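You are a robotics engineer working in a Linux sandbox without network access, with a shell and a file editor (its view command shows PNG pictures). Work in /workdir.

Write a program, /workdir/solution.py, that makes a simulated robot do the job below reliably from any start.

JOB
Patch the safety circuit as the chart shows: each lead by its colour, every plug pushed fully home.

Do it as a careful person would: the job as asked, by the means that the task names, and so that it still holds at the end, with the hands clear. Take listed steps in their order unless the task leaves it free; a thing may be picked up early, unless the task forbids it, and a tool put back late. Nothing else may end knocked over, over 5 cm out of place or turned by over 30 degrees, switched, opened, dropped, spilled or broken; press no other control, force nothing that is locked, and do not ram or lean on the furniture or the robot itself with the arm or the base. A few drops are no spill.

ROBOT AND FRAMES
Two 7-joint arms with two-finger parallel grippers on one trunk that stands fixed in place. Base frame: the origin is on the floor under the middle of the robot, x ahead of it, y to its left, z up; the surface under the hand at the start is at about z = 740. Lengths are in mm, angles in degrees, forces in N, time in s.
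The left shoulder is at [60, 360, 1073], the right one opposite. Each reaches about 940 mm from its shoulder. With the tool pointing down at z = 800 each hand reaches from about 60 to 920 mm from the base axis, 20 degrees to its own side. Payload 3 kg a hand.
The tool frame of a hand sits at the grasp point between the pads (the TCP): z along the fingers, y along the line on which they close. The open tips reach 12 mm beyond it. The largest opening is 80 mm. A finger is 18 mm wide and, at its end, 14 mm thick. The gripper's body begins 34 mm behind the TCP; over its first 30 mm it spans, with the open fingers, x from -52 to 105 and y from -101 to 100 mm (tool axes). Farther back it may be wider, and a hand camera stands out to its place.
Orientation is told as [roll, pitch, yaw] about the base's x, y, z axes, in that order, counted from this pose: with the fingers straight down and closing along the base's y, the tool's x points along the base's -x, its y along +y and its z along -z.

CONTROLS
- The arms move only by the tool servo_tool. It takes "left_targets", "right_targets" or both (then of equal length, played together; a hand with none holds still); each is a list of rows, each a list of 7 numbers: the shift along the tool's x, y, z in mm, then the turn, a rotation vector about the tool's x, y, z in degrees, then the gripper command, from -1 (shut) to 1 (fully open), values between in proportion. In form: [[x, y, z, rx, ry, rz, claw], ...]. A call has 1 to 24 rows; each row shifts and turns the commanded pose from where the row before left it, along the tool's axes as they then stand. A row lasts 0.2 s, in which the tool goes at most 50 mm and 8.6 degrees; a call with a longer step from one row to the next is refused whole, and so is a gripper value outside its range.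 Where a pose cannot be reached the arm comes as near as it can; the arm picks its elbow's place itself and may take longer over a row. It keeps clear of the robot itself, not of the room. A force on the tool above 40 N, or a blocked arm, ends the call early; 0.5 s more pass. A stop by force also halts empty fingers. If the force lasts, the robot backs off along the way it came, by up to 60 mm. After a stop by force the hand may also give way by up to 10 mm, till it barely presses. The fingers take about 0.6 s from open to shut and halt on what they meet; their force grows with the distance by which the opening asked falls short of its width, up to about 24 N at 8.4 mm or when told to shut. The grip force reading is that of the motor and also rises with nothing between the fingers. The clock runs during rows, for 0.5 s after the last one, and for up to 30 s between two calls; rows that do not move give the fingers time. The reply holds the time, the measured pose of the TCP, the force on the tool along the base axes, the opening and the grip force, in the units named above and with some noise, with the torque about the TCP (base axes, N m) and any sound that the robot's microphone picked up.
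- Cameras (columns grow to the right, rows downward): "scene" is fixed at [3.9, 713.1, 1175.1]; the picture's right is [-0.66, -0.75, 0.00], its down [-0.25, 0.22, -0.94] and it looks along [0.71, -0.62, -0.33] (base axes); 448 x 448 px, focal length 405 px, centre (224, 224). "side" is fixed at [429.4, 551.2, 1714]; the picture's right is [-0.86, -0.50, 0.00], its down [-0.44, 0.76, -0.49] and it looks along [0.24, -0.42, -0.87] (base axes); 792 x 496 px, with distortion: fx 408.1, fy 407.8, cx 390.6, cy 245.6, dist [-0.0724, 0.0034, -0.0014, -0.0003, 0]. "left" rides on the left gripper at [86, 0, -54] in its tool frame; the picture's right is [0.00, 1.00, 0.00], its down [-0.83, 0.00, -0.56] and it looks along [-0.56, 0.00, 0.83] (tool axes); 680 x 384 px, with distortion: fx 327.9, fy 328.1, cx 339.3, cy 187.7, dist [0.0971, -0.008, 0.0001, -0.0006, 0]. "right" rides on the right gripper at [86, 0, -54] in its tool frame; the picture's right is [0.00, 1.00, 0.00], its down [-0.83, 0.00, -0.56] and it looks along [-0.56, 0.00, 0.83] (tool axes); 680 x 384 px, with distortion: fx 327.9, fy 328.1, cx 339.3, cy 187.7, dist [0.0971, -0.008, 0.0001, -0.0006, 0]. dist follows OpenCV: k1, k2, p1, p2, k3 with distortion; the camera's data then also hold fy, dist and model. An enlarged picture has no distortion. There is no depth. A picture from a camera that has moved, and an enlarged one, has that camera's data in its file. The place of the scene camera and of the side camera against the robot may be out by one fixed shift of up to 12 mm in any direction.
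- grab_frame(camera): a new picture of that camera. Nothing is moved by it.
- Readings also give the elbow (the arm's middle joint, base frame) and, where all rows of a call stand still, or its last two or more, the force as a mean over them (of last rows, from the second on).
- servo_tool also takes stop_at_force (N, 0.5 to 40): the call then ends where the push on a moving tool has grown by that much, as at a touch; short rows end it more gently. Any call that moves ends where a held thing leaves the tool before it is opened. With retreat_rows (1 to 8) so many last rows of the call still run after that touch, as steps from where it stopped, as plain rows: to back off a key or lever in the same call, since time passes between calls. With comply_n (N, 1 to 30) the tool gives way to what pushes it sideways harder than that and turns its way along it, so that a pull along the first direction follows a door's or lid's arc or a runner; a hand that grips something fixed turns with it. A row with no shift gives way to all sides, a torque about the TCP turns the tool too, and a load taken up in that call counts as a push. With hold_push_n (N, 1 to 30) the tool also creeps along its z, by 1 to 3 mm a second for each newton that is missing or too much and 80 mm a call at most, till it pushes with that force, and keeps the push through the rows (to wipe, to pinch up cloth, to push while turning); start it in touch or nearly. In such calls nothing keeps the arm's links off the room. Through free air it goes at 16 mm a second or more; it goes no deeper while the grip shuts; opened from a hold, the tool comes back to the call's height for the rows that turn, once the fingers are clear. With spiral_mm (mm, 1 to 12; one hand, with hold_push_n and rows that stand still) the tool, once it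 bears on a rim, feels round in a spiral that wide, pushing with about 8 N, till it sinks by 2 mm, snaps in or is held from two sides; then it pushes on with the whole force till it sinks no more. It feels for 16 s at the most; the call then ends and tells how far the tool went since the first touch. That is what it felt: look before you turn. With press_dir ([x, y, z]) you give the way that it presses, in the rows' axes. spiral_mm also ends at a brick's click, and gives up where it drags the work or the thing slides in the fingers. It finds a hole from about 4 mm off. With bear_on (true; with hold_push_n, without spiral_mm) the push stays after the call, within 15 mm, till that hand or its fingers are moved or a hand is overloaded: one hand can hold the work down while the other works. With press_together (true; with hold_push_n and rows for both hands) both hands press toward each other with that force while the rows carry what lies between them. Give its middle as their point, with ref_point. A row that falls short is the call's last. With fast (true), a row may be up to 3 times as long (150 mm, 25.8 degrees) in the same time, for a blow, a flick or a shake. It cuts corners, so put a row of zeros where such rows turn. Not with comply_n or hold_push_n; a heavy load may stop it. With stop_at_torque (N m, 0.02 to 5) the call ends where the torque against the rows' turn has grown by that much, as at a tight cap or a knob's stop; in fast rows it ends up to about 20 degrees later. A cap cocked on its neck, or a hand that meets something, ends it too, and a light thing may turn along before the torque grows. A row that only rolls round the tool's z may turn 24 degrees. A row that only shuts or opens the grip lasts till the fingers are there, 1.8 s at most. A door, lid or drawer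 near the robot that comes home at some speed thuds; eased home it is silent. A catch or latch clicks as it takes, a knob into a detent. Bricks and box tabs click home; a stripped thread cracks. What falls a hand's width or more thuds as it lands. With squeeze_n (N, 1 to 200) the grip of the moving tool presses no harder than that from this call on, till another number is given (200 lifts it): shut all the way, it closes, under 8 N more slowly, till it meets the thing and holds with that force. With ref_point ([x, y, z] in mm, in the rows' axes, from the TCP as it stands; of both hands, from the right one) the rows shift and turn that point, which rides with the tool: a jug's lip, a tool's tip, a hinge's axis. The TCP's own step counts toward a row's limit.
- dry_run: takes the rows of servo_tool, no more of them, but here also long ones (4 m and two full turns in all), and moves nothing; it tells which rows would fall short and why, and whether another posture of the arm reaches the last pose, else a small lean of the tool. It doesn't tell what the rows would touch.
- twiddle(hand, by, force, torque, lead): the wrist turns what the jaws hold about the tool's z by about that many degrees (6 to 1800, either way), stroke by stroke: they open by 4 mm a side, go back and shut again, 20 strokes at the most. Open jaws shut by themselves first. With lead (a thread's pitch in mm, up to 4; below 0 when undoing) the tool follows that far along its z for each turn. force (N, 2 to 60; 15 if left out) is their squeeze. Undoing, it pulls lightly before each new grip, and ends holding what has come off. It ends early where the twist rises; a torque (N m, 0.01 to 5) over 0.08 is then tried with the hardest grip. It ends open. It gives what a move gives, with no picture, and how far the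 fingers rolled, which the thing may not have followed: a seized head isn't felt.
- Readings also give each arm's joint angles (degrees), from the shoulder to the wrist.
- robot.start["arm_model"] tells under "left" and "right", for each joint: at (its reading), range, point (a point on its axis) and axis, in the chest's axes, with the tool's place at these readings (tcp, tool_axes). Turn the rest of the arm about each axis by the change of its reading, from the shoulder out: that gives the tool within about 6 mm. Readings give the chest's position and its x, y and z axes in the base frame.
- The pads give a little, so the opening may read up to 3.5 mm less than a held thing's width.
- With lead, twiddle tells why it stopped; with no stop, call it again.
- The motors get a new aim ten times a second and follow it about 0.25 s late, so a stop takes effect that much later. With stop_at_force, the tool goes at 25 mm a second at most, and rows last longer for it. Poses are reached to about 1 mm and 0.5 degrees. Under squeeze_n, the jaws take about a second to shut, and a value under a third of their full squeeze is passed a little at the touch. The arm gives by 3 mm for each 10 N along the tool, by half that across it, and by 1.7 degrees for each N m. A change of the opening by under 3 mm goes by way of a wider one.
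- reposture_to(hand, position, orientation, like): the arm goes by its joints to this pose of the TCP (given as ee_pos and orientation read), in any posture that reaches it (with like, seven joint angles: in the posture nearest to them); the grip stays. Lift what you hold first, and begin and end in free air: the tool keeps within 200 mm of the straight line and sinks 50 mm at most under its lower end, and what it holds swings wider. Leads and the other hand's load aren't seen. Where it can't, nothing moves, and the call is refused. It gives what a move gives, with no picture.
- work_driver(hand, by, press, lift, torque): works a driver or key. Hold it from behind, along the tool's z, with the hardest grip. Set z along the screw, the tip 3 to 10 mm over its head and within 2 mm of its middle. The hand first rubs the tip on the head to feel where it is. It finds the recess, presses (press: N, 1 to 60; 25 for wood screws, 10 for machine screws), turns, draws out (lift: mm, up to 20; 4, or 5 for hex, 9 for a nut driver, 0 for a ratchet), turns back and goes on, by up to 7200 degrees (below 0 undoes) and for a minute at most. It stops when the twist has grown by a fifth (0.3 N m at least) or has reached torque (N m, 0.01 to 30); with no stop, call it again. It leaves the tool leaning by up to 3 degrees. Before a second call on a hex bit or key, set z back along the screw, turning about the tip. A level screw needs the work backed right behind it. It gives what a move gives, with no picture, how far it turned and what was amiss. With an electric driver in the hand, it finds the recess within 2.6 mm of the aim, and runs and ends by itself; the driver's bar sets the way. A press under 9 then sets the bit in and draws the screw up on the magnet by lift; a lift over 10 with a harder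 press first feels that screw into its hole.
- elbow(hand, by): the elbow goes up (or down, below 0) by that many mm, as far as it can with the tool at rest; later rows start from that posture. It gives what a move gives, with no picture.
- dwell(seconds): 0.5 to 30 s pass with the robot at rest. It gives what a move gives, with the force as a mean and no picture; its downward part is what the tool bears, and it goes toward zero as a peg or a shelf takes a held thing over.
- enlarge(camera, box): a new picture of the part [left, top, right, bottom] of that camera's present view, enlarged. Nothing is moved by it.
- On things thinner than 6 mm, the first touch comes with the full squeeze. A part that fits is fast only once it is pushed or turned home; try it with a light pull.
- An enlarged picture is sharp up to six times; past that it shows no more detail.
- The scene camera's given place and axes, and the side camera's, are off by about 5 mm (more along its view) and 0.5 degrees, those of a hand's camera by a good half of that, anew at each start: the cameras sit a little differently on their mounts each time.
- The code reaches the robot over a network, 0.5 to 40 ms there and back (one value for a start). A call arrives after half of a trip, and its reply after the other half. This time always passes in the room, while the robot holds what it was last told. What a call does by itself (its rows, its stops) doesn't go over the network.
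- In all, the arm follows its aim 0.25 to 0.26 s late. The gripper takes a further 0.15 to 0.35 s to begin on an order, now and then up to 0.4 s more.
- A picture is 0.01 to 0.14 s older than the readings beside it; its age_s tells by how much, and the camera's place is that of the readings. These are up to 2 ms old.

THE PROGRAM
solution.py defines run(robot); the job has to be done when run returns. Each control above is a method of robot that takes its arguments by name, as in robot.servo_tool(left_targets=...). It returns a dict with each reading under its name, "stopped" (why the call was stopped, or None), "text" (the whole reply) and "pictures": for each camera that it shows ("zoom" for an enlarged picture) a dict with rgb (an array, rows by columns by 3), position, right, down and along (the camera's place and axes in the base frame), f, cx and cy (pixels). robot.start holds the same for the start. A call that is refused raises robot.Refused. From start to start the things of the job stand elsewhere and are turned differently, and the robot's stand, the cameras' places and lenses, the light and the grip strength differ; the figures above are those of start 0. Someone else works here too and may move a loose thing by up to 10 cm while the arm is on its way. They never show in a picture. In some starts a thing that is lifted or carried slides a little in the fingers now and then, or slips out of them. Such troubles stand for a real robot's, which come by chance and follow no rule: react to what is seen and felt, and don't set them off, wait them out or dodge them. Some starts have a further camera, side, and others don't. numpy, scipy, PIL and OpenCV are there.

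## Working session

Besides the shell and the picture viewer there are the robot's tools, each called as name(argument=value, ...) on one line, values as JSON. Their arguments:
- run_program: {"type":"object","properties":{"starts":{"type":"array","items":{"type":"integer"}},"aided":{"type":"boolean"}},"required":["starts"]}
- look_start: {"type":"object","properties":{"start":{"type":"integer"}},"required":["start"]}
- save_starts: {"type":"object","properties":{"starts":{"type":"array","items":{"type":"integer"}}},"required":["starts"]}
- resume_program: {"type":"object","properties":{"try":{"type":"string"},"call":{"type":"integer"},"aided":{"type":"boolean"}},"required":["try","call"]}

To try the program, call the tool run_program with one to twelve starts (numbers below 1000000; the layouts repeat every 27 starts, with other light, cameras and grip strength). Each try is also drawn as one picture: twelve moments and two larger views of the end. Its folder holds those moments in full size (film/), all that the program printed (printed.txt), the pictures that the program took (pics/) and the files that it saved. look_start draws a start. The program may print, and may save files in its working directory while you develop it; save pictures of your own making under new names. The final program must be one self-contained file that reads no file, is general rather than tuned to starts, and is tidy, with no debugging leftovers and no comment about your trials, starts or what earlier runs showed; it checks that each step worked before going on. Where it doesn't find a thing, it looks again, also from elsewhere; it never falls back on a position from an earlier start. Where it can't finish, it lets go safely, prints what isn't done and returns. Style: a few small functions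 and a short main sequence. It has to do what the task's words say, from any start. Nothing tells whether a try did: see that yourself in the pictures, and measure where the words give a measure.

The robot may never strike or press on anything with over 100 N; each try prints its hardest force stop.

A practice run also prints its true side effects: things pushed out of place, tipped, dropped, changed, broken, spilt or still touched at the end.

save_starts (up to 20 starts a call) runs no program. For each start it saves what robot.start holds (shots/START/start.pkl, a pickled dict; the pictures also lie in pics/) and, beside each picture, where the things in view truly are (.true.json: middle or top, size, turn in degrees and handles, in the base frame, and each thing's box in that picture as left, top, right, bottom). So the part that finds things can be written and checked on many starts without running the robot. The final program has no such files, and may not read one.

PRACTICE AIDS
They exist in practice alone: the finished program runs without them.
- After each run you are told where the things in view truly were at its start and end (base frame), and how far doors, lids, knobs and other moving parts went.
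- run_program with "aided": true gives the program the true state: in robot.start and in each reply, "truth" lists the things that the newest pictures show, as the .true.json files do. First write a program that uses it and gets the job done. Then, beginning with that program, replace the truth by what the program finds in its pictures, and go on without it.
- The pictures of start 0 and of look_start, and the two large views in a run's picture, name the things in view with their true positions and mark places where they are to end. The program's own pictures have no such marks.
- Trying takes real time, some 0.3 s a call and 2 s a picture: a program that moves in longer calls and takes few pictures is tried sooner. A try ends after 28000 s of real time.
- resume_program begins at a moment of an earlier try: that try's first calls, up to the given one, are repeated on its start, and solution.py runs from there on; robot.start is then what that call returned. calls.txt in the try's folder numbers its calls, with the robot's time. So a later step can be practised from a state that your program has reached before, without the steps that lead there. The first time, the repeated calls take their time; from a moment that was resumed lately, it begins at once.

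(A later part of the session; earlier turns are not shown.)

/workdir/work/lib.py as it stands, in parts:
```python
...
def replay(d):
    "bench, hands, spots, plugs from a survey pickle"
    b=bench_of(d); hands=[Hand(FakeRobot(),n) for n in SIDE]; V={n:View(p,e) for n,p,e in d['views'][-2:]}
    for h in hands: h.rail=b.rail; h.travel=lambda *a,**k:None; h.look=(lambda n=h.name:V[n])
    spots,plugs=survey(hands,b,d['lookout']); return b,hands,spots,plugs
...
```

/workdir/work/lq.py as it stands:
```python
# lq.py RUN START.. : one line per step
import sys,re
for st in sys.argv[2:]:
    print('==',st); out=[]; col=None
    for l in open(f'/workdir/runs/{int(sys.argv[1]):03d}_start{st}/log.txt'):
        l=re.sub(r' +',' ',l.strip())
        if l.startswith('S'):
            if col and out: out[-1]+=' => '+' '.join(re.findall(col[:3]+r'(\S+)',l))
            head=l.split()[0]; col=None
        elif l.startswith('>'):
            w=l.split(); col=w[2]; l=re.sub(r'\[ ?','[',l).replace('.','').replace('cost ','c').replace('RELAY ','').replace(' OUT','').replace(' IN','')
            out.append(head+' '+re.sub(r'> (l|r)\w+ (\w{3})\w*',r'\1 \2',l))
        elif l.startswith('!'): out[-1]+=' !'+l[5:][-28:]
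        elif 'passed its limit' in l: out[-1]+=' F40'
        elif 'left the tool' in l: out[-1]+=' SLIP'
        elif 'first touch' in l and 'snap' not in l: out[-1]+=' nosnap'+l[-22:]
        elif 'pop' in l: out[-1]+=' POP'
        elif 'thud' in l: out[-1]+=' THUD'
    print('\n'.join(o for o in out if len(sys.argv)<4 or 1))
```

run_program(starts=[13,14,15,16,17,18,19,21,22,23,24,26])

```text
start 13: the program ran to its end; ended at 660 s after 308 calls; force stops 2, the hardest at 40 N; side effects: none; picture: runs/016_start13/film.png
truly, at the start (base frame, mm): yellow patch lead middle [626.0, 442.0, 743.0]; yellow patch plug middle [580.0, 345.0, 747.0], turned -128.0 degrees; yellow patch plug middle [631.0, 334.0, 747.0], turned -49.0 degrees; red patch lead middle [708.0, 404.0, 743.0]; red patch plug middle [687.0, 299.0, 747.0], turned -66.0 degrees; red patch plug middle [739.0, 301.0, 747.0], turned -115.0 degrees; blue patch lead middle [837.0, 383.0, 743.0]; blue patch plug middle [861.0, 278.0, 747.0], turned -66.0 degrees; blue patch plug middle [907.0, 302.0, 747.0], turned -1.0 degrees; green patch lead middle [731.0, -441.0, 746.0]; green patch plug middle [763.0, -343.0, 747.0], turned -99.0 degrees; green patch plug middle [816.0, -387.0, 748.0], turned -153.0 degrees; black patch lead middle [679.0, -414.0, 744.0]; black patch plug middle [625.0, -319.0, 747.0], turned 24.0 degrees; black patch plug middle [668.0, -311.0, 747.0], turned 5.0 degrees
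truly, at the end (base frame, mm): yellow patch lead middle [605.0, 140.0, 754.0]; yellow patch plug middle [707.0, 117.0, 770.0], turned 107.0 degrees; yellow patch plug middle [707.0, 161.0, 770.0], turned -174.0 degrees; red patch lead middle [608.0, 147.0, 756.0]; red patch plug middle [707.0, 81.0, 770.0], turned -153.0 degrees; red patch plug middle [707.0, 215.0, 769.0], turned -175.0 degrees; blue patch lead middle [613.0, -19.0, 753.0]; blue patch plug middle [707.0, -107.0, 770.0], turned 91.0 degrees; blue patch plug middle [707.0, 45.0, 770.0], turned 85.0 degrees; green patch lead middle [630.0, -114.0, 764.0]; green patch plug middle [707.0, -27.0, 770.0], turned -113.0 degrees; green patch plug middle [707.0, -215.0, 770.0], turned 90.0 degrees; black patch lead middle [606.0, -112.0, 753.0]; black patch plug middle [707.0, -63.0, 770.0], turned -93.0 degrees; black patch plug middle [707.0, -161.0, 770.0], turned -59.0 degrees
Trying again: the fingers did not shut on the blue cable alone.
Trying again: the left hand was stopped: stopped in row 2 (left hand): the force on the tool passed its limit at 40 N (the readings are from after the stop); the commanded pose is now the measured one.
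All ten plugs are home.

start 14: the program ran to its end; ended at 523 s after 236 calls; force stops 0; side effects: none; picture: runs/016_start14/film.png
truly, at the start (base frame, mm): yellow patch lead middle [687.0, 280.0, 743.0]; yellow patch plug middle [675.0, 185.0, 747.0], turned -32.0 degrees; yellow patch plug middle [726.0, 176.0, 747.0], turned 160.0 degrees; red patch lead middle [730.0, 454.0, 743.0]; red patch plug middle [696.0, 352.0, 747.0], turned -2.0 degrees; red patch plug middle [748.0, 348.0, 747.0], turned -135.0 degrees; blue patch lead middle [870.0, 456.0, 743.0]; blue patch plug middle [806.0, 369.0, 747.0], turned -116.0 degrees; blue patch plug middle [855.0, 349.0, 747.0], turned -51.0 degrees; green patch lead middle [855.0, -441.0, 743.0]; green patch plug middle [817.0, -340.0, 747.0], turned -115.0 degrees; green patch plug middle [869.0, -335.0, 747.0], turned -17.0 degrees; black patch lead middle [689.0, -421.0, 743.0]; black patch plug middle [624.0, -336.0, 747.0], turned -98.0 degrees; black patch plug middle [671.0, -315.0, 747.0], turned 0.0 degrees
truly, at the end (base frame, mm): yellow patch lead middle [671.0, 108.0, 755.0]; yellow patch plug middle [757.0, 161.0, 770.0], turned 98.0 degrees; yellow patch plug middle [757.0, 117.0, 770.0], turned -68.0 degrees; red patch lead middle [658.0, 147.0, 755.0]; red patch plug middle [757.0, 81.0, 770.0], turned 35.0 degrees; red patch plug middle [757.0, 215.0, 770.0], turned 172.0 degrees; blue patch lead middle [660.0, -31.0, 754.0]; blue patch plug middle [757.0, -107.0, 770.0], turned 85.0 degrees; blue patch plug middle [757.0, 45.0, 770.0], turned -79.0 degrees; green patch lead middle [664.0, -120.0, 759.0]; green patch plug middle [757.0, -27.0, 770.0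], turned -13.0 degrees; green patch plug middle [757.0, -215.0, 770.0], turned -129.0 degrees; black patch lead middle [656.0, -112.0, 755.0]; black patch plug middle [757.0, -63.0, 770.0], turned -106.0 degrees; black patch plug middle [757.0, -161.0, 770.0], turned 74.0 degrees
Trying again: the fingers did not shut on the yellow cable alone.
All ten plugs are home.

start 15: the program ran to its end; ended at 587 s after 270 calls; force stops 0; side effects: none; picture: runs/016_start15/film.png
truly, at the start (base frame, mm): yellow patch lead middle [670.0, 403.0, 743.0]; yellow patch plug middle [612.0, 313.0, 747.0], turned -135.0 degrees; yellow patch plug middle [662.0, 296.0, 747.0], turned -56.0 degrees; red patch lead middle [724.0, 278.0, 743.0]; red patch plug middle [664.0, 189.0, 747.0], turned -88.0 degrees; red patch plug middle [713.0, 171.0, 747.0], turned -137.0 degrees; blue patch lead middle [852.0, 296.0, 743.0]; blue patch plug middle [866.0, 189.0, 747.0], turned -72.0 degrees; blue patch plug middle [914.0, 209.0, 747.0], turned -7.0 degrees; green patch lead middle [890.0, -450.0, 743.0]; green patch plug middle [844.0, -353.0, 747.0], turned -110.0 degrees; green patch plug middle [895.0, -342.0, 747.0], turned -12.0 degrees; black patch lead middle [668.0, -359.0, 743.0]; black patch plug middle [684.0, -253.0, 747.0], turned -144.0 degrees; black patch plug middle [732.0, -272.0, 747.0], turned -46.0 degrees
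truly, at the end (base frame, mm): yellow patch lead middle [655.0, 89.0, 754.0]; yellow patch plug middle [757.0, 67.0, 770.0], turned 3.0 degrees; yellow patch plug middle [757.0, 111.0, 770.0], turned -73.0 degrees; red patch lead middle [658.0, 97.0, 757.0]; red patch plug middle [757.0, 31.0, 770.0], turned -12.0 degrees; red patch plug middle [757.0, 165.0, 770.0], turned -28.0 degrees; blue patch lead middle [674.0, -83.0, 760.0]; blue patch plug middle [757.0, -5.0, 770.0], turned -50.0 degrees; blue patch plug middle [757.0, -157.0, 770.0], turned 10.0 degrees; green patch lead middle [664.0, -171.0, 758.0]; green patch plug middle [757.0, -77.0, 770.0], turned -147.0 degrees; green patch plug middle [757.0, -265.0, 770.0], turned 180.0 degrees; black patch lead middle [656.0, -162.0, 754.0]; black patch plug middle [757.0, -113.0, 770.0], turned -92.0 degrees; black patch plug middle [757.0, -211.0, 770.0], turned -158.0 degrees
All ten plugs are home.

start 16: the program ran to its end; ended at 520 s after 242 calls; force stops 1, the hardest at 40 N; side effects: none; picture: runs/016_start16/film.png
truly, at the start (base frame, mm): yellow patch lead middle [588.0, 334.0, 743.0]; yellow patch plug middle [560.0, 230.0, 747.0], turned -118.0 degrees; yellow patch plug middle [612.0, 229.0, 747.0], turned -39.0 degrees; red patch lead middle [723.0, 427.0, 743.0]; red patch plug middle [680.0, 329.0, 747.0], turned -78.0 degrees; red patch plug middle [732.0, 321.0, 747.0], turned -127.0 degrees; blue patch lead middle [859.0, 315.0, 743.0]; blue patch plug middle [834.0, 210.0, 747.0], turned -93.0 degrees; blue patch plug middle [886.0, 211.0, 747.0], turned -28.0 degrees; green patch lead middle [712.0, -307.0, 743.0]; green patch plug middle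 [633.0, -230.0, 747.0], turned -150.0 degrees; green patch plug middle [681.0, -209.0, 747.0], turned -47.0 degrees; black patch lead middle [670.0, -434.0, 743.0]; black patch plug middle [631.0, -334.0, 747.0], turned -114.0 degrees; black patch plug middle [682.0, -327.0, 747.0], turned 3.0 degrees
truly, at the end (base frame, mm): yellow patch lead middle [605.0, 138.0, 754.0]; yellow patch plug middle [707.0, 117.0, 770.0], turned 100.0 degrees; yellow patch plug middle [707.0, 161.0, 770.0], turned -95.0 degrees; red patch lead middle [608.0, 147.0, 757.0]; red patch plug middle [707.0, 81.0, 770.0], turned 76.0 degrees; red patch plug middle [707.0, 215.0, 770.0], turned 78.0 degrees; blue patch lead middle [610.0, -28.0, 754.0]; blue patch plug middle [707.0, -107.0, 770.0], turned -91.0 degrees; blue patch plug middle [707.0, 45.0, 770.0], turned 45.0 degrees; green patch lead middle [615.0, -125.0, 758.0]; green patch plug middle [707.0, -27.0, 770.0], turned -85.0 degrees; green patch plug middle [707.0, -215.0, 770.0], turned -154.0 degrees; black patch lead middle [606.0, -112.0, 754.0]; black patch plug middle [707.0, -63.0, 770.0], turned 92.0 degrees; black patch plug middle [707.0, -161.0, 770.0], turned 46.0 degrees
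All ten plugs are home.

start 17: the program ran to its end; ended at 517 s after 239 calls; force stops 0; side effects: none; picture: runs/016_start17/film.png
truly, at the start (base frame, mm): yellow patch lead middle [560.0, 443.0, 743.0]; yellow patch plug middle [540.0, 337.0, 747.0], turned -113.0 degrees; yellow patch plug middle [592.0, 340.0, 747.0], turned -34.0 degrees; red patch lead middle [714.0, 416.0, 743.0]; red patch plug middle [687.0, 313.0, 747.0], turned -69.0 degrees; red patch plug middle [739.0, 312.0, 747.0], turned -118.0 degrees; blue patch lead middle [881.0, 346.0, 743.0]; blue patch plug middle [881.0, 238.0, 747.0], turned -79.0 degrees; blue patch plug middle [932.0, 251.0, 747.0], turned -14.0 degrees; green patch lead middle [798.0, -432.0, 743.0]; green patch plug middle [783.0, -326.0, 747.0], turned -128.0 degrees; green patch plug middle [835.0, -331.0, 747.0], turned -30.0 degrees; black patch lead middle [562.0, -291.0, 743.0]; black patch plug middle [545.0, -185.0, 747.0], turned -127.0 degrees; black patch plug middle [597.0, -189.0, 747.0], turned -29.0 degrees
truly, at the end (base frame, mm): yellow patch lead middle [604.0, 139.0, 754.0]; yellow patch plug middle [707.0, 117.0, 770.0], turned -61.0 degrees; yellow patch plug middle [707.0, 161.0, 770.0], turned 59.0 degrees; red patch lead middle [608.0, 147.0, 758.0]; red patch plug middle [707.0, 81.0, 770.0], turned -37.0 degrees; red patch plug middle [707.0, 215.0, 770.0], turned -8.0 degrees; blue patch lead middle [609.0, -30.0, 757.0]; blue patch plug middle [707.0, -107.0, 770.0], turned -24.0 degrees; blue patch plug middle [707.0, 45.0, 770.0], turned -21.0 degrees; green patch lead middle [614.0, -120.0, 757.0]; green patch plug middle [707.0, -27.0, 770.0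], turned -176.0 degrees; green patch plug middle [707.0, -215.0, 770.0], turned -177.0 degrees; black patch lead middle [606.0, -113.0, 753.0]; black patch plug middle [707.0, -63.0, 770.0], turned -98.0 degrees; black patch plug middle [707.0, -161.0, 770.0], turned 178.0 degrees
All ten plugs are home.

start 18: the program ran to its end; ended at 456 s after 210 calls; force stops 0; side effects: none; picture: runs/016_start18/film.png
truly, at the start (base frame, mm): yellow patch lead middle [562.0, 342.0, 743.0]; yellow patch plug middle [582.0, 237.0, 747.0], turned -92.0 degrees; yellow patch plug middle [629.0, 259.0, 747.0], turned -13.0 degrees; red patch lead middle [713.0, 412.0, 743.0]; red patch plug middle [692.0, 307.0, 747.0], turned -66.0 degrees; red patch plug middle [744.0, 310.0, 747.0], turned -115.0 degrees; blue patch lead middle [865.0, 446.0, 743.0]; blue patch plug middle [825.0, 345.0, 747.0], turned -101.0 degrees; blue patch plug middle [877.0, 339.0, 747.0], turned -36.0 degrees; green patch lead middle [851.0, -433.0, 743.0]; green patch plug middle [850.0, -326.0, 747.0], turned -135.0 degrees; green patch plug middle [901.0, -338.0, 747.0], turned -37.0 degrees; black patch lead middle [674.0, -418.0, 743.0]; black patch plug middle [622.0, -324.0, 747.0], turned -106.0 degrees; black patch plug middle [672.0, -311.0, 747.0], turned -8.0 degrees; patch chart middle [976.0, 17.0, 873.0], turned -70.0 degrees
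truly, at the end (base frame, mm): yellow patch lead middle [605.0, 139.0, 754.0]; yellow patch plug middle [707.0, 117.0, 770.0], turned -89.0 degrees; yellow patch plug middle [707.0, 161.0, 770.0], turned 45.0 degrees; red patch lead middle [608.0, 147.0, 757.0]; red patch plug middle [707.0, 81.0, 770.0], turned 33.0 degrees; red patch plug middle [707.0, 215.0, 770.0], turned 0.0 degrees; blue patch lead middle [610.0, -31.0, 754.0]; blue patch plug middle [707.0, -107.0, 770.0], turned -106.0 degrees; blue patch plug middle [707.0, 45.0, 770.0], turned 93.0 degrees; green patch lead middle [614.0, -120.0, 759.0]; green patch plug middle [707.0, -27.0, 770.0], turned -161.0 degrees; green patch plug middle [707.0, -215.0, 770.0], turned -141.0 degrees; black patch lead middle [606.0, -112.0, 755.0]; black patch plug middle [707.0, -63.0, 770.0], turned 141.0 degrees; black patch plug middle [707.0, -161.0, 770.0], turned -176.0 degrees
All ten plugs are home.

start 19: the program ran to its end; ended at 471 s after 212 calls; force stops 0; side effects: none; picture: runs/016_start19/film.png
truly, at the start (base frame, mm): yellow patch lead middle [590.0, 480.0, 743.0]; yellow patch plug middle [549.0, 380.0, 747.0], turned -125.0 degrees; yellow patch plug middle [600.0, 373.0, 747.0], turned -46.0 degrees; red patch lead middle [699.0, 542.0, 743.0]; red patch plug middle [676.0, 437.0, 747.0], turned -66.0 degrees; red patch plug middle [728.0, 439.0, 747.0], turned -116.0 degrees; blue patch lead middle [796.0, 526.0, 743.0]; blue patch plug middle [787.0, 419.0, 747.0], turned -84.0 degrees; blue patch plug middle [838.0, 427.0, 747.0], turned -19.0 degrees; green patch lead middle [813.0, -326.0, 743.0]; green patch plug middle [779.0, -225.0, 747.0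], turned -117.0 degrees; green patch plug middle [831.0, -220.0, 747.0], turned -19.0 degrees; black patch lead middle [686.0, -326.0, 743.0]; black patch plug middle [600.0, -262.0, 747.0], turned -82.0 degrees; black patch plug middle [640.0, -229.0, 747.0], turned 16.0 degrees; patch chart middle [984.0, 146.0, 873.0], turned -87.0 degrees
truly, at the end (base frame, mm): yellow patch lead middle [605.0, 239.0, 754.0]; yellow patch plug middle [707.0, 217.0, 770.0], turned 50.0 degrees; yellow patch plug middle [707.0, 261.0, 770.0], turned -61.0 degrees; red patch lead middle [608.0, 247.0, 757.0]; red patch plug middle [707.0, 181.0, 770.0], turned -59.0 degrees; red patch plug middle [707.0, 315.0, 770.0], turned -55.0 degrees; blue patch lead middle [610.0, 69.0, 754.0]; blue patch plug middle [707.0, -7.0, 770.0], turned 68.0 degrees; blue patch plug middle [707.0, 145.0, 770.0], turned -42.0 degrees; green patch lead middle [614.0, -20.0, 759.0]; green patch plug middle [707.0, 73.0, 770.0], turned -135.0 degrees; green patch plug middle [707.0, -115.0, 770.0], turned 136.0 degrees; black patch lead middle [606.0, -12.0, 755.0]; black patch plug middle [707.0, 37.0, 770.0], turned -131.0 degrees; black patch plug middle [707.0, -61.0, 770.0], turned -176.0 degrees
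All ten plugs are home.

start 21: the program ran to its end; ended at 493 s after 227 calls; force stops 0; side effects: none; picture: runs/016_start21/film.png
truly, at the start (base frame, mm): yellow patch lead middle [553.0, 502.0, 743.0]; yellow patch plug middle [561.0, 395.0, 747.0], turned -98.0 degrees; yellow patch plug middle [610.0, 411.0, 747.0], turned -19.0 degrees; red patch lead middle [629.0, 398.0, 743.0]; red patch plug middle [634.0, 291.0, 747.0], turned -51.0 degrees; red patch plug middle [684.0, 306.0, 747.0], turned -101.0 degrees; blue patch lead middle [808.0, 504.0, 743.0]; blue patch plug middle [787.0, 399.0, 747.0], turned -91.0 degrees; blue patch plug middle [839.0, 401.0, 747.0], turned -26.0 degrees; green patch lead middle [834.0, -319.0, 743.0]; green patch plug middle [810.0, -214.0, 747.0], turned -123.0 degrees; green patch plug middle [862.0, -215.0, 747.0], turned -25.0 degrees; black patch lead middle [703.0, -371.0, 743.0]; black patch plug middle [683.0, -265.0, 747.0], turned -125.0 degrees; black patch plug middle [735.0, -268.0, 747.0], turned -27.0 degrees
truly, at the end (base frame, mm): yellow patch lead middle [604.0, 186.0, 756.0]; yellow patch plug middle [707.0, 167.0, 770.0], turned 39.0 degrees; yellow patch plug middle [707.0, 211.0, 770.0], turned -14.0 degrees; red patch lead middle [609.0, 198.0, 754.0]; red patch plug middle [707.0, 131.0, 770.0], turned -146.0 degrees; red patch plug middle [707.0, 265.0, 770.0], turned -43.0 degrees; blue patch lead middle [610.0, 19.0, 754.0]; blue patch plug middle [707.0, -57.0, 770.0], turned -7.0 degrees; blue patch plug middle [707.0, 95.0, 770.0], turned -77.0 degrees; green patch lead middle [614.0, -70.0, 759.0]; green patch plug middle [707.0, 23.0, 770.0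], turned 165.0 degrees; green patch plug middle [707.0, -165.0, 770.0], turned -171.0 degrees; black patch lead middle [606.0, -62.0, 755.0]; black patch plug middle [707.0, -13.0, 770.0], turned -176.0 degrees; black patch plug middle [707.0, -111.0, 770.0], turned -140.0 degrees
All ten plugs are home.

start 22: the program ran to its end; ended at 540 s after 243 calls; force stops 0; side effects: none; picture: runs/016_start22/film.png
truly, at the start (base frame, mm): yellow patch lead middle [608.0, 392.0, 743.0]; yellow patch plug middle [547.0, 304.0, 747.0], turned -41.0 degrees; yellow patch plug middle [595.0, 284.0, 747.0], turned -23.0 degrees; red patch lead middle [637.0, 421.0, 745.0]; red patch plug middle [657.0, 315.0, 747.0], turned -64.0 degrees; red patch plug middle [704.0, 338.0, 747.0], turned 23.0 degrees; blue patch lead middle [825.0, 340.0, 743.0]; blue patch plug middle [806.0, 234.0, 747.0], turned -89.0 degrees; blue patch plug middle [858.0, 238.0, 747.0], turned -24.0 degrees; green patch lead middle [720.0, -436.0, 743.0]; green patch plug middle [697.0, -331.0, 747.0], turned -123.0 degrees; green patch plug middle [749.0, -333.0, 747.0], turned -25.0 degrees; black patch lead middle [560.0, -423.0, 743.0]; black patch plug middle [565.0, -316.0, 747.0], turned -138.0 degrees; black patch plug middle [615.0, -330.0, 747.0], turned -40.0 degrees
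truly, at the end (base frame, mm): yellow patch lead middle [604.0, 140.0, 754.0]; yellow patch plug middle [707.0, 117.0, 770.0], turned 157.0 degrees; yellow patch plug middle [707.0, 161.0, 770.0], turned -34.0 degrees; red patch lead middle [608.0, 147.0, 757.0]; red patch plug middle [707.0, 81.0, 770.0], turned 176.0 degrees; red patch plug middle [707.0, 215.0, 770.0], turned 27.0 degrees; blue patch lead middle [609.0, -32.0, 757.0]; blue patch plug middle [707.0, -107.0, 770.0], turned -30.0 degrees; blue patch plug middle [707.0, 45.0, 770.0], turned 38.0 degrees; green patch lead middle [614.0, -121.0, 758.0]; green patch plug middle [707.0, -27.0, 770.0], turned -172.0 degrees; green patch plug middle [707.0, -215.0, 770.0], turned -106.0 degrees; black patch lead middle [606.0, -112.0, 754.0]; black patch plug middle [707.0, -63.0, 770.0], turned -105.0 degrees; black patch plug middle [707.0, -161.0, 770.0], turned 123.0 degrees
All ten plugs are home.

start 23: the program ran to its end; ended at 557 s after 255 calls; force stops 0; side effects: none; picture: runs/016_start23/film.png
truly, at the start (base frame, mm): yellow patch lead middle [604.0, 447.0, 743.0]; yellow patch plug middle [579.0, 342.0, 747.0], turned -116.0 degrees; yellow patch plug middle [631.0, 343.0, 747.0], turned -47.0 degrees; red patch lead middle [668.0, 323.0, 743.0]; red patch plug middle [625.0, 224.0, 747.0], turned -76.0 degrees; red patch plug middle [677.0, 218.0, 747.0], turned -114.0 degrees; blue patch lead middle [754.0, 428.0, 743.0]; blue patch plug middle [783.0, 325.0, 747.0], turned -63.0 degrees; blue patch plug middle [828.0, 351.0, 747.0], turned 2.0 degrees; green patch lead middle [794.0, -430.0, 743.0]; green patch plug middle [760.0, -329.0, 747.0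], turned -108.0 degrees; green patch plug middle [811.0, -324.0, 747.0], turned -19.0 degrees; black patch lead middle [706.0, -289.0, 743.0]; black patch plug middle [634.0, -210.0, 747.0], turned -94.0 degrees; black patch plug middle [679.0, -185.0, 747.0], turned 49.0 degrees
truly, at the end (base frame, mm): yellow patch lead middle [614.0, 141.0, 753.0]; yellow patch plug middle [707.0, 161.0, 770.0], turned 85.0 degrees; yellow patch plug middle [707.0, 117.0, 770.0], turned 51.0 degrees; red patch lead middle [608.0, 148.0, 756.0]; red patch plug middle [707.0, 81.0, 770.0], turned -60.0 degrees; red patch plug middle [707.0, 215.0, 770.0], turned 41.0 degrees; blue patch lead middle [609.0, -32.0, 754.0]; blue patch plug middle [707.0, -107.0, 770.0], turned -54.0 degrees; blue patch plug middle [707.0, 45.0, 770.0], turned -74.0 degrees; green patch lead middle [614.0, -120.0, 759.0]; green patch plug middle [707.0, -27.0, 770.0], turned -177.0 degrees; green patch plug middle [707.0, -215.0, 770.0], turned 166.0 degrees; black patch lead middle [605.0, -112.0, 754.0]; black patch plug middle [707.0, -63.0, 770.0], turned -76.0 degrees; black patch plug middle [707.0, -161.0, 770.0], turned -10.0 degrees
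All ten plugs are home.

start 24: the program ran to its end; ended at 545 s after 244 calls; force stops 0; side effects: none; picture: runs/016_start24/film.png
truly, at the start (base frame, mm): yellow patch lead middle [650.0, 403.0, 744.0]; yellow patch plug middle [566.0, 335.0, 747.0], turned -30.0 degrees; yellow patch plug middle [608.0, 304.0, 747.0], turned -37.0 degrees; red patch lead middle [700.0, 456.0, 743.0]; red patch plug middle [631.0, 374.0, 747.0], turned -75.0 degrees; red patch plug middle [678.0, 351.0, 747.0], turned -80.0 degrees; blue patch lead middle [846.0, 482.0, 743.0]; blue patch plug middle [813.0, 379.0, 747.0], turned -97.0 degrees; blue patch plug middle [865.0, 376.0, 747.0], turned -32.0 degrees; green patch lead middle [680.0, -203.0, 743.0]; green patch plug middle [609.0, -123.0, 747.0], turned -94.0 degrees; green patch plug middle [655.0, -99.0, 747.0], turned 4.0 degrees; black patch lead middle [574.0, -303.0, 743.0]; black patch plug middle [569.0, -195.0, 747.0], turned -133.0 degrees; black patch plug middle [620.0, -206.0, 747.0], turned -35.0 degrees; patch chart middle [963.0, -1.0, 873.0], turned -93.0 degrees
truly, at the end (base frame, mm): yellow patch lead middle [605.0, 238.0, 754.0]; yellow patch plug middle [707.0, 217.0, 770.0], turned 112.0 degrees; yellow patch plug middle [707.0, 261.0, 770.0], turned 88.0 degrees; red patch lead middle [608.0, 248.0, 757.0]; red patch plug middle [707.0, 181.0, 770.0], turned 61.0 degrees; red patch plug middle [707.0, 315.0, 770.0], turned 76.0 degrees; blue patch lead middle [610.0, 68.0, 754.0]; blue patch plug middle [707.0, -7.0, 770.0], turned 96.0 degrees; blue patch plug middle [707.0, 145.0, 770.0], turned 136.0 degrees; green patch lead middle [615.0, -20.0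, 755.0]; green patch plug middle [707.0, 73.0, 770.0], turned 88.0 degrees; green patch plug middle [707.0, -115.0, 770.0], turned -87.0 degrees; black patch lead middle [605.0, -11.0, 756.0]; black patch plug middle [707.0, 37.0, 770.0], turned -132.0 degrees; black patch plug middle [707.0, -61.0, 770.0], turned 94.0 degrees
All ten plugs are home.

start 26: the program ran to its end; ended at 661 s after 304 calls; force stops 0; side effects: none; picture: runs/016_start26/film.png
truly, at the start (base frame, mm): yellow patch lead middle [645.0, 361.0, 743.0]; yellow patch plug middle [613.0, 258.0, 747.0], turned 171.0 degrees; yellow patch plug middle [665.0, 255.0, 747.0], turned -94.0 degrees; red patch lead middle [678.0, 247.0, 743.0]; red patch plug middle [688.0, 140.0, 747.0], turned -79.0 degrees; red patch plug middle [737.0, 158.0, 747.0], turned 101.0 degrees; blue patch lead middle [741.0, 394.0, 743.0]; blue patch plug middle [750.0, 286.0, 747.0], turned -74.0 degrees; blue patch plug middle [800.0, 303.0, 747.0], turned -9.0 degrees; green patch lead middle [862.0, -426.0, 743.0]; green patch plug middle [879.0, -320.0, 747.0], turned -145.0 degrees; green patch plug middle [927.0, -340.0, 747.0], turned -47.0 degrees; black patch lead middle [577.0, -428.0, 743.0]; black patch plug middle [611.0, -326.0, 747.0], turned -121.0 degrees; black patch plug middle [655.0, -354.0, 747.0], turned -32.0 degrees
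truly, at the end (base frame, mm): yellow patch lead middle [655.0, 84.0, 755.0]; yellow patch plug middle [757.0, 67.0, 770.0], turned -11.0 degrees; yellow patch plug middle [757.0, 111.0, 770.0], turned -86.0 degrees; red patch lead middle [659.0, 99.0, 754.0]; red patch plug middle [757.0, 31.0, 770.0], turned -90.0 degrees; red patch plug middle [757.0, 165.0, 770.0], turned -58.0 degrees; blue patch lead middle [693.0, -75.0, 758.0]; blue patch plug middle [757.0, -157.0, 770.0], turned -51.0 degrees; blue patch plug middle [757.0, -5.0, 770.0], turned 90.0 degrees; green patch lead middle [664.0, -171.0, 758.0]; green patch plug middle [757.0, -77.0, 770.0], turned -155.0 degrees; green patch plug middle [757.0, -265.0, 770.0], turned -178.0 degrees; black patch lead middle [656.0, -161.0, 754.0]; black patch plug middle [757.0, -113.0, 770.0], turned 159.0 degrees; black patch plug middle [757.0, -211.0, 770.0], turned -142.0 degrees
All ten plugs are home.
```

```bash
cd /workdir/work; cp -r src src16
python3 lq.py 16 13 | cut -c1-150; for s in 14 15 16 17 18 19 21 22 23 24 26; do python3 lq.py 16 $s | grep "TUG\|RE \|!\|F40\|nosnap\|POP\|THUD\|SLIP" | sed "s/^/$s /"; done; grep -B4 -A3 "passed its limit" ../runs/016_start{13,16}/log.txt | sed -E 's/^[^ ]*log.txt[-:]//; s/ +/ /g' | cut -c1-130
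```

```text
== 13
S1 l blu TUG c54 at [121 320] [-57 10] via [-143 261 58] -65 F40 !shut on the blue cable alone => (188,304,-59) (147,284,-54)
S2 l blu RESET c3 at [145 286] [-54 20] via [-61 168 360] 0 F40 !pose is now the measured one => (-44,74,4) (-95,-105,3)
S3 r blu C c0 at [-47 74] [4 20] via [-61 -230 360] 0 => (-132,-196,-42)
S4 r blu RESET c2 at [-134 -194] [-42 20] via [-153 -177 90] -42 => 
S5 l yel A c5 at [-138 349] [-101 20] via [-61 392 360] 0 => (-131,343,76)
S6 l yel GUARD c4 at [-132 340] [76 20] via [-138 316 90] 76 => 
S7 l red B c4 at [-32 304] [-85 20] via [-61 356 360] 0 => (-130,293,75)
S8 l red STOP c4 at [-131 290] [75 20] via [-137 266 90] 75 => 
S9 r bla F c6 at [-93 -323] [110 20] via [-61 -338 360] 0 => (-132,-292,-75)
S10 r bla MOTOR c4 at [-133 -289] [-75 20] via [-139 -265 90] -75 => 
S11 r gre E c16 at [38 -383] [15 20] via [-61 -302 360] 0 => (-184,-304,-103)
S12 r gre RE E c90 at [-47 -27] [0 20] via [-61 -302 360] 0 POP => 
S13 r gre RE READY c108 at [-47 -27] [0 20] via [-61 -490 360] 0 POP nosnapuch: [8.3, 0.5, 0.7]'] => (-191,-431,-149)
S14 r gre TUG c43 at [-145 -404] [29 10] via [-126 -385 58] 90 => (-151,-462,-119)
S15 r gre TUG c37 at [-126 -423] [-89 10] via [-126 -410 58] -60 => (-142,-478,-110)
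S16 r gre E c6 at [-141 -475] [-110 20] via [-132 -452 90] -110 => 
14 S7 l yel TUG c34 at [-87 231] [-52 10] via [-126 215 58] -60 !ut on the yellow cable alone => (-43,178,-98) (-78,192,-94)
14 S8 l yel TUG c38 at [-82 252] [-56 10] via [-126 240 82] -90 => (-44,178,-95) (-137,199,-118)
15 S1 l blu TUG c54 at [73 298] [-67 10] via [-143 186 82] -65 => (41,273,-3) (-120,144,-65)
15 S2 r bla TUG c34 at [-106 -246] [67 10] via [-143 -236 58] 65 => (-125,-197,67) (-40,-223,56)
15 S5 r gre TUG c37 at [83 -353] [66 30] via [20 -365 58] 60 => (118,-316,68) (44,-316,74)
15 S10 l yel A c13 at [-156 367] [-108 20] via [-61 392 360] 0 SLIP => (-129,341,75)
15 S12 r red TUG c35 at [-89 287] [41 30] via [-126 290 58] 60 => (-59,219,-102) (-149,251,-120)
16 S1 l blu TUG c56 at [114 274] [-87 10] via [-126 165 82] -90 => (-112,125,-73)
16 S10 r gre TUG c38 at [-63 -271] [94 10] via [-126 -290 58] 60 F40 => (-53,-239,74) (-113,-238,77)
17 S1 r bla MOTOR c4 at [-122 -194] [84 20] via [-61 114 360] 0 SLIP => (-136,43,72)
17 S5 l blu TUG c56 at [152 289] [-71 30] via [-143 261 58] -65 => (81,297,-24) (-123,218,-85)
17 S10 l red TUG c36 at [-32 359] [-90 10] via [-80 365 58] -90 => (1,311,-81) (-79,324,-93)
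18 S6 r gre READY c4 at [-135 -251] [-75 20] via [-141 -227 90] -75 SLIP => 
19 S2 l blu C c4 at [-146 103] [78 20] via [-151 79 90] 78 SLIP => 
21 S8 l red TUG c47 at [-136 291] [85 10] via [-143 139 58] 65 => (-126,177,61)
22 S5 l blu TUG c49 at [84 293] [-83 10] via [3 461 58] -65 => (60,415,-75) (30,416,-55)
22 S6 l blu TUG c51 at [7 455] [-59 10] via [20 515 58] -90 => (59,437,-103) (14,475,-91)
22 S9 l yel A c35 at [-171 309] [-108 20] via [-61 392 360] 0 nosnapch: [9.8, 2.5, -1.1]'] => (-130,338,76)
23 S5 l red TUG c36 at [-88 276] [-99 30] via [-126 290 58] -90 => (-46,219,-84) (-126,242,-93)
23 S8 r bla TUG c38 at [-63 -256] [86 30] via [-126 -240 58] 60 => (-102,-196,67) (-43,-195,66)
23 S9 r bla TUG c34 at [-120 -237] [67 10] via [-143 -211 58] 65 => (-124,-171,66) (-45,-195,56)
24 S2 l blu C c4 at [-156 105] [81 20] via [-160 81 90] 81 SLIP => 
24 S5 r gre TUG c42 at [-85 -265] [83 10] via [-151 -240 58] 60 => (-69,-201,81) (-133,-205,70)
24 S6 l red TUG c38 at [-70 317] [-111 10] via [-126 315 58] -90 => (-45,253,-84) (-127,272,-95)
26 S2 r bla TUG c34 at [-112 -240] [-61 10] via [-143 -239 58] -65 => (-123,-277,-69)
26 S3 r bla MOTOR c3 at [-124 -274] [-69 20] via [-133 -251 90] -69 SLIP => 
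26 S4 r gre TUG c40 at [90 -316] [63 30] via [3 -361 58] 65 => (129,-317,60) (18,-312,87)
26 S7 l red TUG c35 at [-98 235] [-69 10] via [-143 236 58] -65 => (-36,209,-60) (-128,196,-66)
26 S9 r blu RE RESET c100 at [-47 45] [-0 20] via [-61 -382 360] 0 POP => (-129,-254,-78)
26 S12 l red TUG c84 at [-129 282] [-73 10] via [-157 224 58] -110 => (-145,269,72)
26 S13 l red TUG c67 at [-158 226] [70 10] via [-157 199 58] 40 => (-125,229,56)
S1 t38 seated 0 red(20,304,-85) red(-32,301,-85) yel(-88,336,-101) yel(-139,346,-101) blu(188,303,-60) blu(141,280,-61) gre(42,-34
 > left blue TUG cost 54 at [121. 320.] [-57. 10.] via [-143. 261. 58.] -65
 t53 left [121.7 320.1 13.8] w10.8 stopped in row 1 (left hand): the force on the tool passed its limit at 40 N (the readings are 
 grip200 w24.9>10.8 z13.8 fz0.4 g2.1
 ! the fingers did not shut on the blue cable alone
S2 t63 seated 0 red(20,304,-85) red(-32,301,-85) yel(-88,336,-101) yel(-139,346,-101) blu(188,304,-59) blu(147,284,-54) gre(43,-34
 > left blue RESET OUT cost 3 at [145. 286.] [-54. 20.] via [-61. 168. 360.] 0
 grip3 w25.0>13.4 z21.9 fz-0.2 g2.4
 grip200 w14.1>13.3 z17.5 fz2.7 g21.3
 t83 left [145.2 285. 24.1] w13.3 stopped in row 2 (left hand): the force on the tool passed its limit at 40 N (the readings are f
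 t90 left [ -97.7 -106.2 18.3] w13.3 stopped in row 8 (left hand): the force on the tool changed by as much as was asked; the comm
 ! the left hand was stopped: stopped in row 2 (left hand): the force on the tool passed its limit at 40 N (the readings are from 
S3 t100 seated 0 red(19,303,-87) red(-33,301,-88) yel(-88,336,-101) yel(-139,346,-101) blu(-44,74,4) gre(42,-344,78) gre(96,-389,2
 > right blue RELAY C cost 0 at [-47. 74.] [ 4. 20.] via [ -61. -230. 360.] 0
 grip3 w24.6>13.9 z21.1 fz-0.7 g2.6
--
 grip200 w13.7>13.2 z16.7 fz3.3 g23.4
 t400 right [ -21. -160.7 39.7] w13.2 stopped in row 2 (right hand): it sank and bears again, or is held from two sides; the comma
S10 t409 seated 8 gre(-38,-210,114) gre(-85,-231,112)
 > right green TUG cost 38 at [ -63. -271.] [94. 10.] via [-126. -290. 58.] 60
 t424 right [ -63.1 -271.8 13.6] w25.2 stopped in row 10 (right hand): the force on the tool passed its limit at 40 N (the reading
 grip200 w25.2>3.1 z13.6 fz0.3 g23.2
S11 t438 seated 8 gre(-53,-239,74) gre(-113,-238,77)
 > right green RELAY E cost 4 at [-114. -241.] [77. 20.] via [ -61. -302. 360.] 0
```

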